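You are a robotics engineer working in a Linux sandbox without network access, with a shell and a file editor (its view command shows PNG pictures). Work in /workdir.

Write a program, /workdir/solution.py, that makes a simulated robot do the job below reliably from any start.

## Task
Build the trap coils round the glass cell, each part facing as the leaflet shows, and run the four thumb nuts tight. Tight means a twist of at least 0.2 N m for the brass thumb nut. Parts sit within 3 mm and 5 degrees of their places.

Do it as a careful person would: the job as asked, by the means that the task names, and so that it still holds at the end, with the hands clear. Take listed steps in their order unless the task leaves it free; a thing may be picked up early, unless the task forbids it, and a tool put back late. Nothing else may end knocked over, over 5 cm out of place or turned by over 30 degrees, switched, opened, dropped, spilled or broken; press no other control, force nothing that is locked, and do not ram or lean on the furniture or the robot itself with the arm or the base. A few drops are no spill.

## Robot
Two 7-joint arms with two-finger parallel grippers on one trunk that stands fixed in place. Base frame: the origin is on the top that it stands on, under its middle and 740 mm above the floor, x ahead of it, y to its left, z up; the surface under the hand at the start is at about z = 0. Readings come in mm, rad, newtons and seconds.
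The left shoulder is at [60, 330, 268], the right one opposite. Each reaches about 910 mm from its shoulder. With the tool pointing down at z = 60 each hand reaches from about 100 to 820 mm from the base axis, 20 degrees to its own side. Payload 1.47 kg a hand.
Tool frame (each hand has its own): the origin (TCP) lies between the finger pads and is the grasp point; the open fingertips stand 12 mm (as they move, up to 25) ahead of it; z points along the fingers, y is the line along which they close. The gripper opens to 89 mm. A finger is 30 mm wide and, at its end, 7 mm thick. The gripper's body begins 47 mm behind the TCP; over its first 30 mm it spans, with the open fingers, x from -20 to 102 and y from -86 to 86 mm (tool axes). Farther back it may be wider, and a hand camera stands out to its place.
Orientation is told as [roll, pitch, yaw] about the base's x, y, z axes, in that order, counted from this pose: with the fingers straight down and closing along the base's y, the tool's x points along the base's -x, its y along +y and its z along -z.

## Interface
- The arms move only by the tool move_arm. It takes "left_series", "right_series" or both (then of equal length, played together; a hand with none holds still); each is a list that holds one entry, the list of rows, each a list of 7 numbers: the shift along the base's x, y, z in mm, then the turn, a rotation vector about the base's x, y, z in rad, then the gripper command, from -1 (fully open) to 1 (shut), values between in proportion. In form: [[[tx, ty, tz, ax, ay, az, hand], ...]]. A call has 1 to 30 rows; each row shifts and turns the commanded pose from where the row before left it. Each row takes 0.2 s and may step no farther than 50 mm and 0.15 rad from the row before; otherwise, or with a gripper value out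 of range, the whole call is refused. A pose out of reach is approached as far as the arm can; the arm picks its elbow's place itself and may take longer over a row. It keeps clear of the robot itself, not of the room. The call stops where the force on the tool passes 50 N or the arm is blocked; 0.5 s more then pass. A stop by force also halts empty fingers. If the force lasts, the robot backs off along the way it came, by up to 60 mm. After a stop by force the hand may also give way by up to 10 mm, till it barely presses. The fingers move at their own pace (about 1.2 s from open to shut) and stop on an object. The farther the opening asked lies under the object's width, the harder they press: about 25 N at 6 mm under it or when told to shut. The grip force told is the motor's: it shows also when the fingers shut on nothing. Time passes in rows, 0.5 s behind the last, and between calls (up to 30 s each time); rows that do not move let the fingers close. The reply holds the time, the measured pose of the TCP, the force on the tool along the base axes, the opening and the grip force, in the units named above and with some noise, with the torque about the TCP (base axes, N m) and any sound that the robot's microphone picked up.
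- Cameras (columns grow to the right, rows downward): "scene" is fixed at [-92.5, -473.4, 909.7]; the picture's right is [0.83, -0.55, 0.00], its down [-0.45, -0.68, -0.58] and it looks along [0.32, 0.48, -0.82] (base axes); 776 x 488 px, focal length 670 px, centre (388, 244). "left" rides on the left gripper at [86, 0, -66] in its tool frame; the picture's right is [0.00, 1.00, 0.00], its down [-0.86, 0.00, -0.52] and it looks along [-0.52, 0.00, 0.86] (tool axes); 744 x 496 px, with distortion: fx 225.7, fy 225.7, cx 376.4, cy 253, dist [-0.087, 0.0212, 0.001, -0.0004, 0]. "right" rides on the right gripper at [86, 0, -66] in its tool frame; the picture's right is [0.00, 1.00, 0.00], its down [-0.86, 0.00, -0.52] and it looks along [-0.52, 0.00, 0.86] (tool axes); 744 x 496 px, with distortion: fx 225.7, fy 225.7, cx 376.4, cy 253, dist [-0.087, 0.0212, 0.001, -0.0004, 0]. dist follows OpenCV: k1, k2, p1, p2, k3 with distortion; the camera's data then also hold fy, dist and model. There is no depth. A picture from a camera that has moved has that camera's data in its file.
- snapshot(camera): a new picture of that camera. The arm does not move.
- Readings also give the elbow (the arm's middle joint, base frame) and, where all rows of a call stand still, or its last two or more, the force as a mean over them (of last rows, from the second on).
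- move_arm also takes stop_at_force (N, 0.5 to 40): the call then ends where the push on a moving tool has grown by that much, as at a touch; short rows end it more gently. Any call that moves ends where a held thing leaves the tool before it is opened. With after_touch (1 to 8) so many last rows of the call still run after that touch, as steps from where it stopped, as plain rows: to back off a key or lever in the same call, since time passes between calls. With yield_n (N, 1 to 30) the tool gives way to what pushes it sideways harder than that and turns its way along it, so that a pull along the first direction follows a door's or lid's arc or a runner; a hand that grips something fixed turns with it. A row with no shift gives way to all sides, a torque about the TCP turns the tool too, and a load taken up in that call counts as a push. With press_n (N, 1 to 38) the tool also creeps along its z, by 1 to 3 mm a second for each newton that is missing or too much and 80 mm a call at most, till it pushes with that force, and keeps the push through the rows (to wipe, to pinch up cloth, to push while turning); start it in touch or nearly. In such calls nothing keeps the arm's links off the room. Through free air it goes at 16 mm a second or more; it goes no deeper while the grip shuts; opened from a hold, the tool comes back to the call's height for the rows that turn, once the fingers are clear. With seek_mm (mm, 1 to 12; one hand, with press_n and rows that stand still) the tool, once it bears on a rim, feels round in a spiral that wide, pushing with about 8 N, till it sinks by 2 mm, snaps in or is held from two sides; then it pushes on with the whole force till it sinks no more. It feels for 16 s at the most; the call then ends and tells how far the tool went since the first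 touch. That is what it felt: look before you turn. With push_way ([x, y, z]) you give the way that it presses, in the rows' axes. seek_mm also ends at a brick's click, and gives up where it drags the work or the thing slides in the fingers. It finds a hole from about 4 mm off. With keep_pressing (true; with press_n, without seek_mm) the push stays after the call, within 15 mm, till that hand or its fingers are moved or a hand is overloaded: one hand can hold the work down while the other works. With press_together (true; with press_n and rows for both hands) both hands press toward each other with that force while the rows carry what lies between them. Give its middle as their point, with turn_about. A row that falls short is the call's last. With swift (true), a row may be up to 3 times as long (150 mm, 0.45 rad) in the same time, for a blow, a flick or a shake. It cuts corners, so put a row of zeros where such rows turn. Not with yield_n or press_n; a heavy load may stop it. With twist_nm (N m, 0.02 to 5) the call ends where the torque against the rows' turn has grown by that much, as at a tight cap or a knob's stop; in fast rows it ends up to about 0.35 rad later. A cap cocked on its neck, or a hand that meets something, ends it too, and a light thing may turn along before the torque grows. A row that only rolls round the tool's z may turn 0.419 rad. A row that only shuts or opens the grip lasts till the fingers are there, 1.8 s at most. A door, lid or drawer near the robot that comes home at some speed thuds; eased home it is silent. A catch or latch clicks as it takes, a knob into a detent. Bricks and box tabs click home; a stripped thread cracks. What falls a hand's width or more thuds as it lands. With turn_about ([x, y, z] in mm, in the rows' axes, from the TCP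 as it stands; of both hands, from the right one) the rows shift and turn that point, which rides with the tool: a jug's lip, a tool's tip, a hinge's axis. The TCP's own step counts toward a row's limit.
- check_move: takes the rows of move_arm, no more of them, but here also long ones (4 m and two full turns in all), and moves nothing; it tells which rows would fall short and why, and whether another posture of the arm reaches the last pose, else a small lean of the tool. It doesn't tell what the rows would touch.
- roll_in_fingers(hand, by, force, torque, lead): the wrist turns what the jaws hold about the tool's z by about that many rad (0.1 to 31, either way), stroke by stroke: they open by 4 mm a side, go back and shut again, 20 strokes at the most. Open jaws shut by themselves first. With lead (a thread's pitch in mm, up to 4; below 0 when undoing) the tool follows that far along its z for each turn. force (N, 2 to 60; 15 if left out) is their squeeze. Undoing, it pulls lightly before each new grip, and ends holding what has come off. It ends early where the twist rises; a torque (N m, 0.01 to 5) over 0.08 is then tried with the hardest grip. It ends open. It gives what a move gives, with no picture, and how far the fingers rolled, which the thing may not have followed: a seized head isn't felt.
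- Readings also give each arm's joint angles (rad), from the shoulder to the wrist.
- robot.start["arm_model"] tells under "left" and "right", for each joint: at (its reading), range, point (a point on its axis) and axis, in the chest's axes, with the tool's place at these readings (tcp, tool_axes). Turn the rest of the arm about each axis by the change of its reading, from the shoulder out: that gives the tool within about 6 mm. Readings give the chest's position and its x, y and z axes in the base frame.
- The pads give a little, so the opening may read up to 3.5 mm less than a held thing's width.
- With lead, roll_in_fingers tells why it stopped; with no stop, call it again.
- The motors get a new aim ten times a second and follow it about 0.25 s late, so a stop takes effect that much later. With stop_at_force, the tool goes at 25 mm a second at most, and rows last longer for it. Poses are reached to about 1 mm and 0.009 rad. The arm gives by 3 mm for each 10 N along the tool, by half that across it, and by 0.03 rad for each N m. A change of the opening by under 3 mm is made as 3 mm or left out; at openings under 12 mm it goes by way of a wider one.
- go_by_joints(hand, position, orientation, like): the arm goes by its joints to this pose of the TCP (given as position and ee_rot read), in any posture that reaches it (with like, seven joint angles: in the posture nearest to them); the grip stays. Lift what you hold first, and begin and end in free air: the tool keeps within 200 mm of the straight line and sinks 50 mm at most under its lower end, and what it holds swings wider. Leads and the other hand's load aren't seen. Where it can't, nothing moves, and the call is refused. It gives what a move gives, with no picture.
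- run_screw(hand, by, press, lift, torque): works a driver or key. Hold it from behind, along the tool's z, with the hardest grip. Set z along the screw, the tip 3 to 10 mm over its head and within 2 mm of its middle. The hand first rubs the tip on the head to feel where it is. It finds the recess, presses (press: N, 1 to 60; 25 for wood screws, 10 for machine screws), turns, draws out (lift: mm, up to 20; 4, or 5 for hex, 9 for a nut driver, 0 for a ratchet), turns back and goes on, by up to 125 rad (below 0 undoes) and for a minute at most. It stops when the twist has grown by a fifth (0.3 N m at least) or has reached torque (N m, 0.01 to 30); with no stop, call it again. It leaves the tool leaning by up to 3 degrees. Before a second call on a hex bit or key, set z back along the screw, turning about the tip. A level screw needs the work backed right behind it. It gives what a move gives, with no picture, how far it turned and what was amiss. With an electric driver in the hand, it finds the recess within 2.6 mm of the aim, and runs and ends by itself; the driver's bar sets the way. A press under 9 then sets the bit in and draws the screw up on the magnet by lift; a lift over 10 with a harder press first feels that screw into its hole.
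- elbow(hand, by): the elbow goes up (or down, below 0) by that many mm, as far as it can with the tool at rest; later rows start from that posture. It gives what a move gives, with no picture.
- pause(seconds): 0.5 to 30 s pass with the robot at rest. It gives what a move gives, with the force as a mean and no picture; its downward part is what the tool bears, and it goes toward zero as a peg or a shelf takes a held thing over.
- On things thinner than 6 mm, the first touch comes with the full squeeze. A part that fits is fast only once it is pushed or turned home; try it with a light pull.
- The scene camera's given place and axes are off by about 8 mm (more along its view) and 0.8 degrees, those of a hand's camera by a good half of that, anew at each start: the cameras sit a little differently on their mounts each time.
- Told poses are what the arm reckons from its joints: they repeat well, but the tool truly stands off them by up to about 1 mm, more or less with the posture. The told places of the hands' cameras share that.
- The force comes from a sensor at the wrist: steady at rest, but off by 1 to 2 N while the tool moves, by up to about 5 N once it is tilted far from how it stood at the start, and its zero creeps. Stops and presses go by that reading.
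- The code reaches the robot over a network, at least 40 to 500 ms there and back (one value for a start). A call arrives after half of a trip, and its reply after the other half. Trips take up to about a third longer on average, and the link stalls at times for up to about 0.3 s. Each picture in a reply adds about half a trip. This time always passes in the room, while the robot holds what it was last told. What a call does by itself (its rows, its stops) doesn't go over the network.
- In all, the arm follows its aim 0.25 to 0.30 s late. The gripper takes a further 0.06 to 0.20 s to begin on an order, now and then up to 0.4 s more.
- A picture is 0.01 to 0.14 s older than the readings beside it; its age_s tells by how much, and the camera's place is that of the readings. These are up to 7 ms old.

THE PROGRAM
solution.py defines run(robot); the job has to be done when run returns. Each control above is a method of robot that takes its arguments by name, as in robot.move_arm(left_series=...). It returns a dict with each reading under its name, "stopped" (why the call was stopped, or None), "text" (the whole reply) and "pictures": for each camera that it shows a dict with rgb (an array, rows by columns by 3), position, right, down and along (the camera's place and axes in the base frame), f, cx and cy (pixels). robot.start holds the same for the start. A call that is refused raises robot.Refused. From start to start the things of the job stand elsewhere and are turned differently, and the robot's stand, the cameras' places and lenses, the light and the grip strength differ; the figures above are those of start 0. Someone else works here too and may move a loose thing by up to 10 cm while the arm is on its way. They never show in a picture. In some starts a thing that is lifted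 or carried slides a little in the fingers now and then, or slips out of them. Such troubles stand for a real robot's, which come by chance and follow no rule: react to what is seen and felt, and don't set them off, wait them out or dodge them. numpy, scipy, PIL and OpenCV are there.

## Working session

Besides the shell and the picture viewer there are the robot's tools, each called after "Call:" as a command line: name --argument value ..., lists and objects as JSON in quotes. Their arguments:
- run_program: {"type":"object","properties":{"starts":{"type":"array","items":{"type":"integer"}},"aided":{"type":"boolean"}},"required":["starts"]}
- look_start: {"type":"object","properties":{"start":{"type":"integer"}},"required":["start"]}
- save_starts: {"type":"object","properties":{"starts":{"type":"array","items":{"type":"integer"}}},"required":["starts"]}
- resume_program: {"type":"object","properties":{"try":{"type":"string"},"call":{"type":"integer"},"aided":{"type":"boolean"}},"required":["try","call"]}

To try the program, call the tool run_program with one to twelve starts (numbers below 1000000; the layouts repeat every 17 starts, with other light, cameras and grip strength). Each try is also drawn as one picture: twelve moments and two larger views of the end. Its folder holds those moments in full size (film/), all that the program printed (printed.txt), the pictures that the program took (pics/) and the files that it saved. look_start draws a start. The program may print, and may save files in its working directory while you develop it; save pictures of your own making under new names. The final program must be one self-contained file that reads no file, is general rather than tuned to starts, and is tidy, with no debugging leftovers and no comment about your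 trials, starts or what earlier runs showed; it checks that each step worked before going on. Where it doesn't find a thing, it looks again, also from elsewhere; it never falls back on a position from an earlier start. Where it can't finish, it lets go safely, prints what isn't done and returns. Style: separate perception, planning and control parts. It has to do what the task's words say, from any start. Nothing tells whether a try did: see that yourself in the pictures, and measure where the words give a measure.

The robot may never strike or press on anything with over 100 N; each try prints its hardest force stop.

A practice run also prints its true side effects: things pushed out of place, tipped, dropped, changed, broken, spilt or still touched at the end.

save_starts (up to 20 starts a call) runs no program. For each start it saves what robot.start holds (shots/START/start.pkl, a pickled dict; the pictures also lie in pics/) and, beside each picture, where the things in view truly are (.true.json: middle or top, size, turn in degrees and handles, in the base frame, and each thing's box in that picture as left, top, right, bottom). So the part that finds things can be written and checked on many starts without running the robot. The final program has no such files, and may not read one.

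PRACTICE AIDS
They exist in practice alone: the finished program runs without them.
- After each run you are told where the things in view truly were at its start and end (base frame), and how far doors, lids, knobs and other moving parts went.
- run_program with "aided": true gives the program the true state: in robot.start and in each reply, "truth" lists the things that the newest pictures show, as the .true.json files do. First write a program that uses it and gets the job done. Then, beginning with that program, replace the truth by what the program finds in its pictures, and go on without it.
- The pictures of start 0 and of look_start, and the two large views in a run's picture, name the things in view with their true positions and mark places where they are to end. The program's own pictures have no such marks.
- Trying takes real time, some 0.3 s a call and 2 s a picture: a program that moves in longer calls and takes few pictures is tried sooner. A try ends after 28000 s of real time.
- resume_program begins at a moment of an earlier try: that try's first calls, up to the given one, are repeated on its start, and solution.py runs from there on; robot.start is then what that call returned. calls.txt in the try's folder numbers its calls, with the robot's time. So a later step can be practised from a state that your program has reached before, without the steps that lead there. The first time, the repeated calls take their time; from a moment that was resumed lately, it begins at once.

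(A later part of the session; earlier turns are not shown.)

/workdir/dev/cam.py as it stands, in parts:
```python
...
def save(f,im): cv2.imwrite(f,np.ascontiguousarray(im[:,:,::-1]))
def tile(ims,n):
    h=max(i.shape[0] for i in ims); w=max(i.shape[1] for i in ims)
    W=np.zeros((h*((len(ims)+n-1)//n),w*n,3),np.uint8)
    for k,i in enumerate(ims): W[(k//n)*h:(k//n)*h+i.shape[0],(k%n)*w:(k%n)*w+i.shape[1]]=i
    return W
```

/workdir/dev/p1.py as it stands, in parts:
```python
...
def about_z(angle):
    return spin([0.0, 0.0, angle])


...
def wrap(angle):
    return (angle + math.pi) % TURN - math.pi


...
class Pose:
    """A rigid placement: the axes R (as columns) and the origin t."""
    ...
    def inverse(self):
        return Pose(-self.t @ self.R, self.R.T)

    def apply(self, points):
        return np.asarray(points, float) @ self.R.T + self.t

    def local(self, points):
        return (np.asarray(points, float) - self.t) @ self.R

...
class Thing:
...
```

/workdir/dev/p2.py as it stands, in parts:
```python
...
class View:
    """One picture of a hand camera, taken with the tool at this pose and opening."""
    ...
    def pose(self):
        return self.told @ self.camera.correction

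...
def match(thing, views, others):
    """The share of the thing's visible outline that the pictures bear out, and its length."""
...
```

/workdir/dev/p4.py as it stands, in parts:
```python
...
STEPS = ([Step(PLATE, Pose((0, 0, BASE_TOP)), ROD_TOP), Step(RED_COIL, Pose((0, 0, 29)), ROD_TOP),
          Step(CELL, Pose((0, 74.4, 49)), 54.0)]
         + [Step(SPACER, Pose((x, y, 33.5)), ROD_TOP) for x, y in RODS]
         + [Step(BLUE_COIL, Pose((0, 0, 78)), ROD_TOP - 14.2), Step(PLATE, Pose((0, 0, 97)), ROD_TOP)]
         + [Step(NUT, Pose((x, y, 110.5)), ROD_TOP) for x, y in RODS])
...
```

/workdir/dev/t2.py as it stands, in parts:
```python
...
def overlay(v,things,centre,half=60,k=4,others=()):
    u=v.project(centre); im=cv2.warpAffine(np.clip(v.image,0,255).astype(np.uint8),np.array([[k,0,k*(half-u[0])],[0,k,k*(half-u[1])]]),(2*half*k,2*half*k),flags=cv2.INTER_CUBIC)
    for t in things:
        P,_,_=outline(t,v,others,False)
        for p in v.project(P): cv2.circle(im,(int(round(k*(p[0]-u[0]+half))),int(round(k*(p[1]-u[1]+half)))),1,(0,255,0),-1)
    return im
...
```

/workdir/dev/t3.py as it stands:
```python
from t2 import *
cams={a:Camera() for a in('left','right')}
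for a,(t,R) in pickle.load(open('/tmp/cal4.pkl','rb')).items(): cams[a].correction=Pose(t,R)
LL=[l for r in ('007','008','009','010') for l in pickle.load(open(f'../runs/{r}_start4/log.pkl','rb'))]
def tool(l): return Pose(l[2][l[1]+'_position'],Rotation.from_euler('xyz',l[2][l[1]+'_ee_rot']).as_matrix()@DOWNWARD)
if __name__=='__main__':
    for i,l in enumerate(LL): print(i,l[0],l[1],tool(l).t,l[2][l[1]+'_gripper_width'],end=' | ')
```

```bash
cd /workdir/dev && cat > t8.py <<'E'
from t3 import *
exec(open('p4.py').read())
S=Pose((363.94,96.75,0),about_z(math.radians(-89.73)))
ims=[]
seq=[(2,0,1),(4,1,0),(7,1,1),(9,2,0),(12,2,1),(14,3,0),(19,3,1),(22,4,1),(25,5,1),(28,6,1),(31,7,1),(33,8,0),(36,8,1),(38,9,0),(41,9,1)]
order=[0,1,2,4,5,6,3,7,8,9]
for i,n,held in seq:
    l=LL[i]; T=tool(l); w=l[2][l[1]+'_gripper_width']; v=View(l[3],cams[l[1]],T,w)
    M=[Thing(STEPS[k].kind,S@STEPS[k].seat) for k in order[:n]]; H=[]
    if held:
        st=STEPS[order[n]]; p=S@st.seat; dz={PLATE:25.8,RED_COIL:26.6,BLUE_COIL:26.6,CELL:36.6,SPACER:63,NUT:28.8}[st.kind]
        h=Thing(st.kind,Pose([*p.t[:2],T.t[2]-dz],p.R)); fit(h,[v],[],(3,3,0,0,0,.05)); H=[h]
    out=[]
    for sp in ((2,2,0,0,0,.02),(2,2,1,0,0,.02)):
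        s=Thing(STAND,S); fit(s,[v],M+H,sp,(2.5,1.5,1,1)); out.append(f"{S.local(s.pose.t)} {wrap(s.pose.yaw-S.yaw)*1000:.0f}mrad q{match(s,[v],M+H)[0]:.2f} n{match(s,[v],M+H)[1]}")
    print(i,l[0],l[1],*out,(S.inverse()@H[0].pose).t if H else '',f'{match(H[0],[v],[])[0]:.2f}' if H else '')
    if i in(2,7,12,22,31,36,38,41): ims.append(overlay(v,[s]+H,S.apply([0,0,90]),110,2,M+H))
save('/workdir/pics/t.png',tile(ims,4))
E
python3 t8.py
```

```text
2 hover left [-0.4  -0.03 -0.  ] 0mrad q0.75 n165 [-0.39 -0.03 -0.06] 0mrad q0.75 n166 [ -0.09  -0.39 117.4 ] 0.74
4 out left [-0.22  0.06 -0.  ] 1mrad q0.69 n345 [-0.28  0.11 -0.34] 1mrad q0.69 n345  
7 hover right [-0.75 -0.57  0.  ] 0mrad q0.64 n155 [-0.72 -0.53 -0.33] 0mrad q0.64 n154 [  1.23   1.46 115.2 ] 0.35
9 out right [-0.68 -0.74  0.  ] 1mrad q0.69 n313 [-0.59 -0.67 -0.76] 1mrad q0.71 n312  
12 hover left [-0.27  0.14  0.  ] 1mrad q0.70 n257 [-0.26  0.14 -0.12] 1mrad q0.70 n257 [-0.67 75.67 57.  ] 0.45
14 out left [-0.1   0.24  0.  ] 1mrad q0.66 n337 [-0.11  0.23 -0.22] 1mrad q0.66 n337  
19 hover right [-1.03 -0.2   0.  ] 1mrad q0.70 n235 [-1.02 -0.21 -0.23] 1mrad q0.70 n235 [-40.63  38.77 117.3 ] 0.59
22 hover right [-0.91 -0.56  0.  ] 3mrad q0.71 n230 [-0.9  -0.53 -0.37] 2mrad q0.71 n230 [-40.07 -39.43 117.6 ] 0.77
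25 hover right [-0.53 -0.34 -0.  ] 2mrad q0.60 n155 [-0.55 -0.39 -0.55] 2mrad q0.61 n155 [ 40.46  39.27 117.  ] 0.70
28 hover right [-0.72 -0.38  0.  ] 1mrad q0.62 n154 [-0.74 -0.37 -0.42] 1mrad q0.63 n151 [ 39.78 -41.81 116.1 ] 0.78
31 hover right [-0.81 -0.48  0.  ] -1mrad q0.66 n61 [-0.8  -0.36 -0.45] -1mrad q0.64 n62 [ -0.19  -0.23 117.1 ] 0.72
33 out right [-0.99 -0.49  0.  ] -1mrad q0.69 n95 [-0.74 -0.43 -0.66] 1mrad q0.70 n96  
36 hover left [0.18 0.23 0.  ] 3mrad q0.61 n38 [0.18 0.23 0.21] 3mrad q0.63 n39 [ -1.08   0.24 116.4 ] 0.54
38 out left [-0.    0.39  0.  ] 6mrad q0.41 n76 [-0.25  0.39 -0.68] 3mrad q0.42 n75  
41 hover right [-0.3   0.59 -0.  ] 7mrad q0.45 n87 [-0.32  0.17  0.09] 6mrad q0.45 n86 [ 40.14 -41.49 117.  ] 0.58
```

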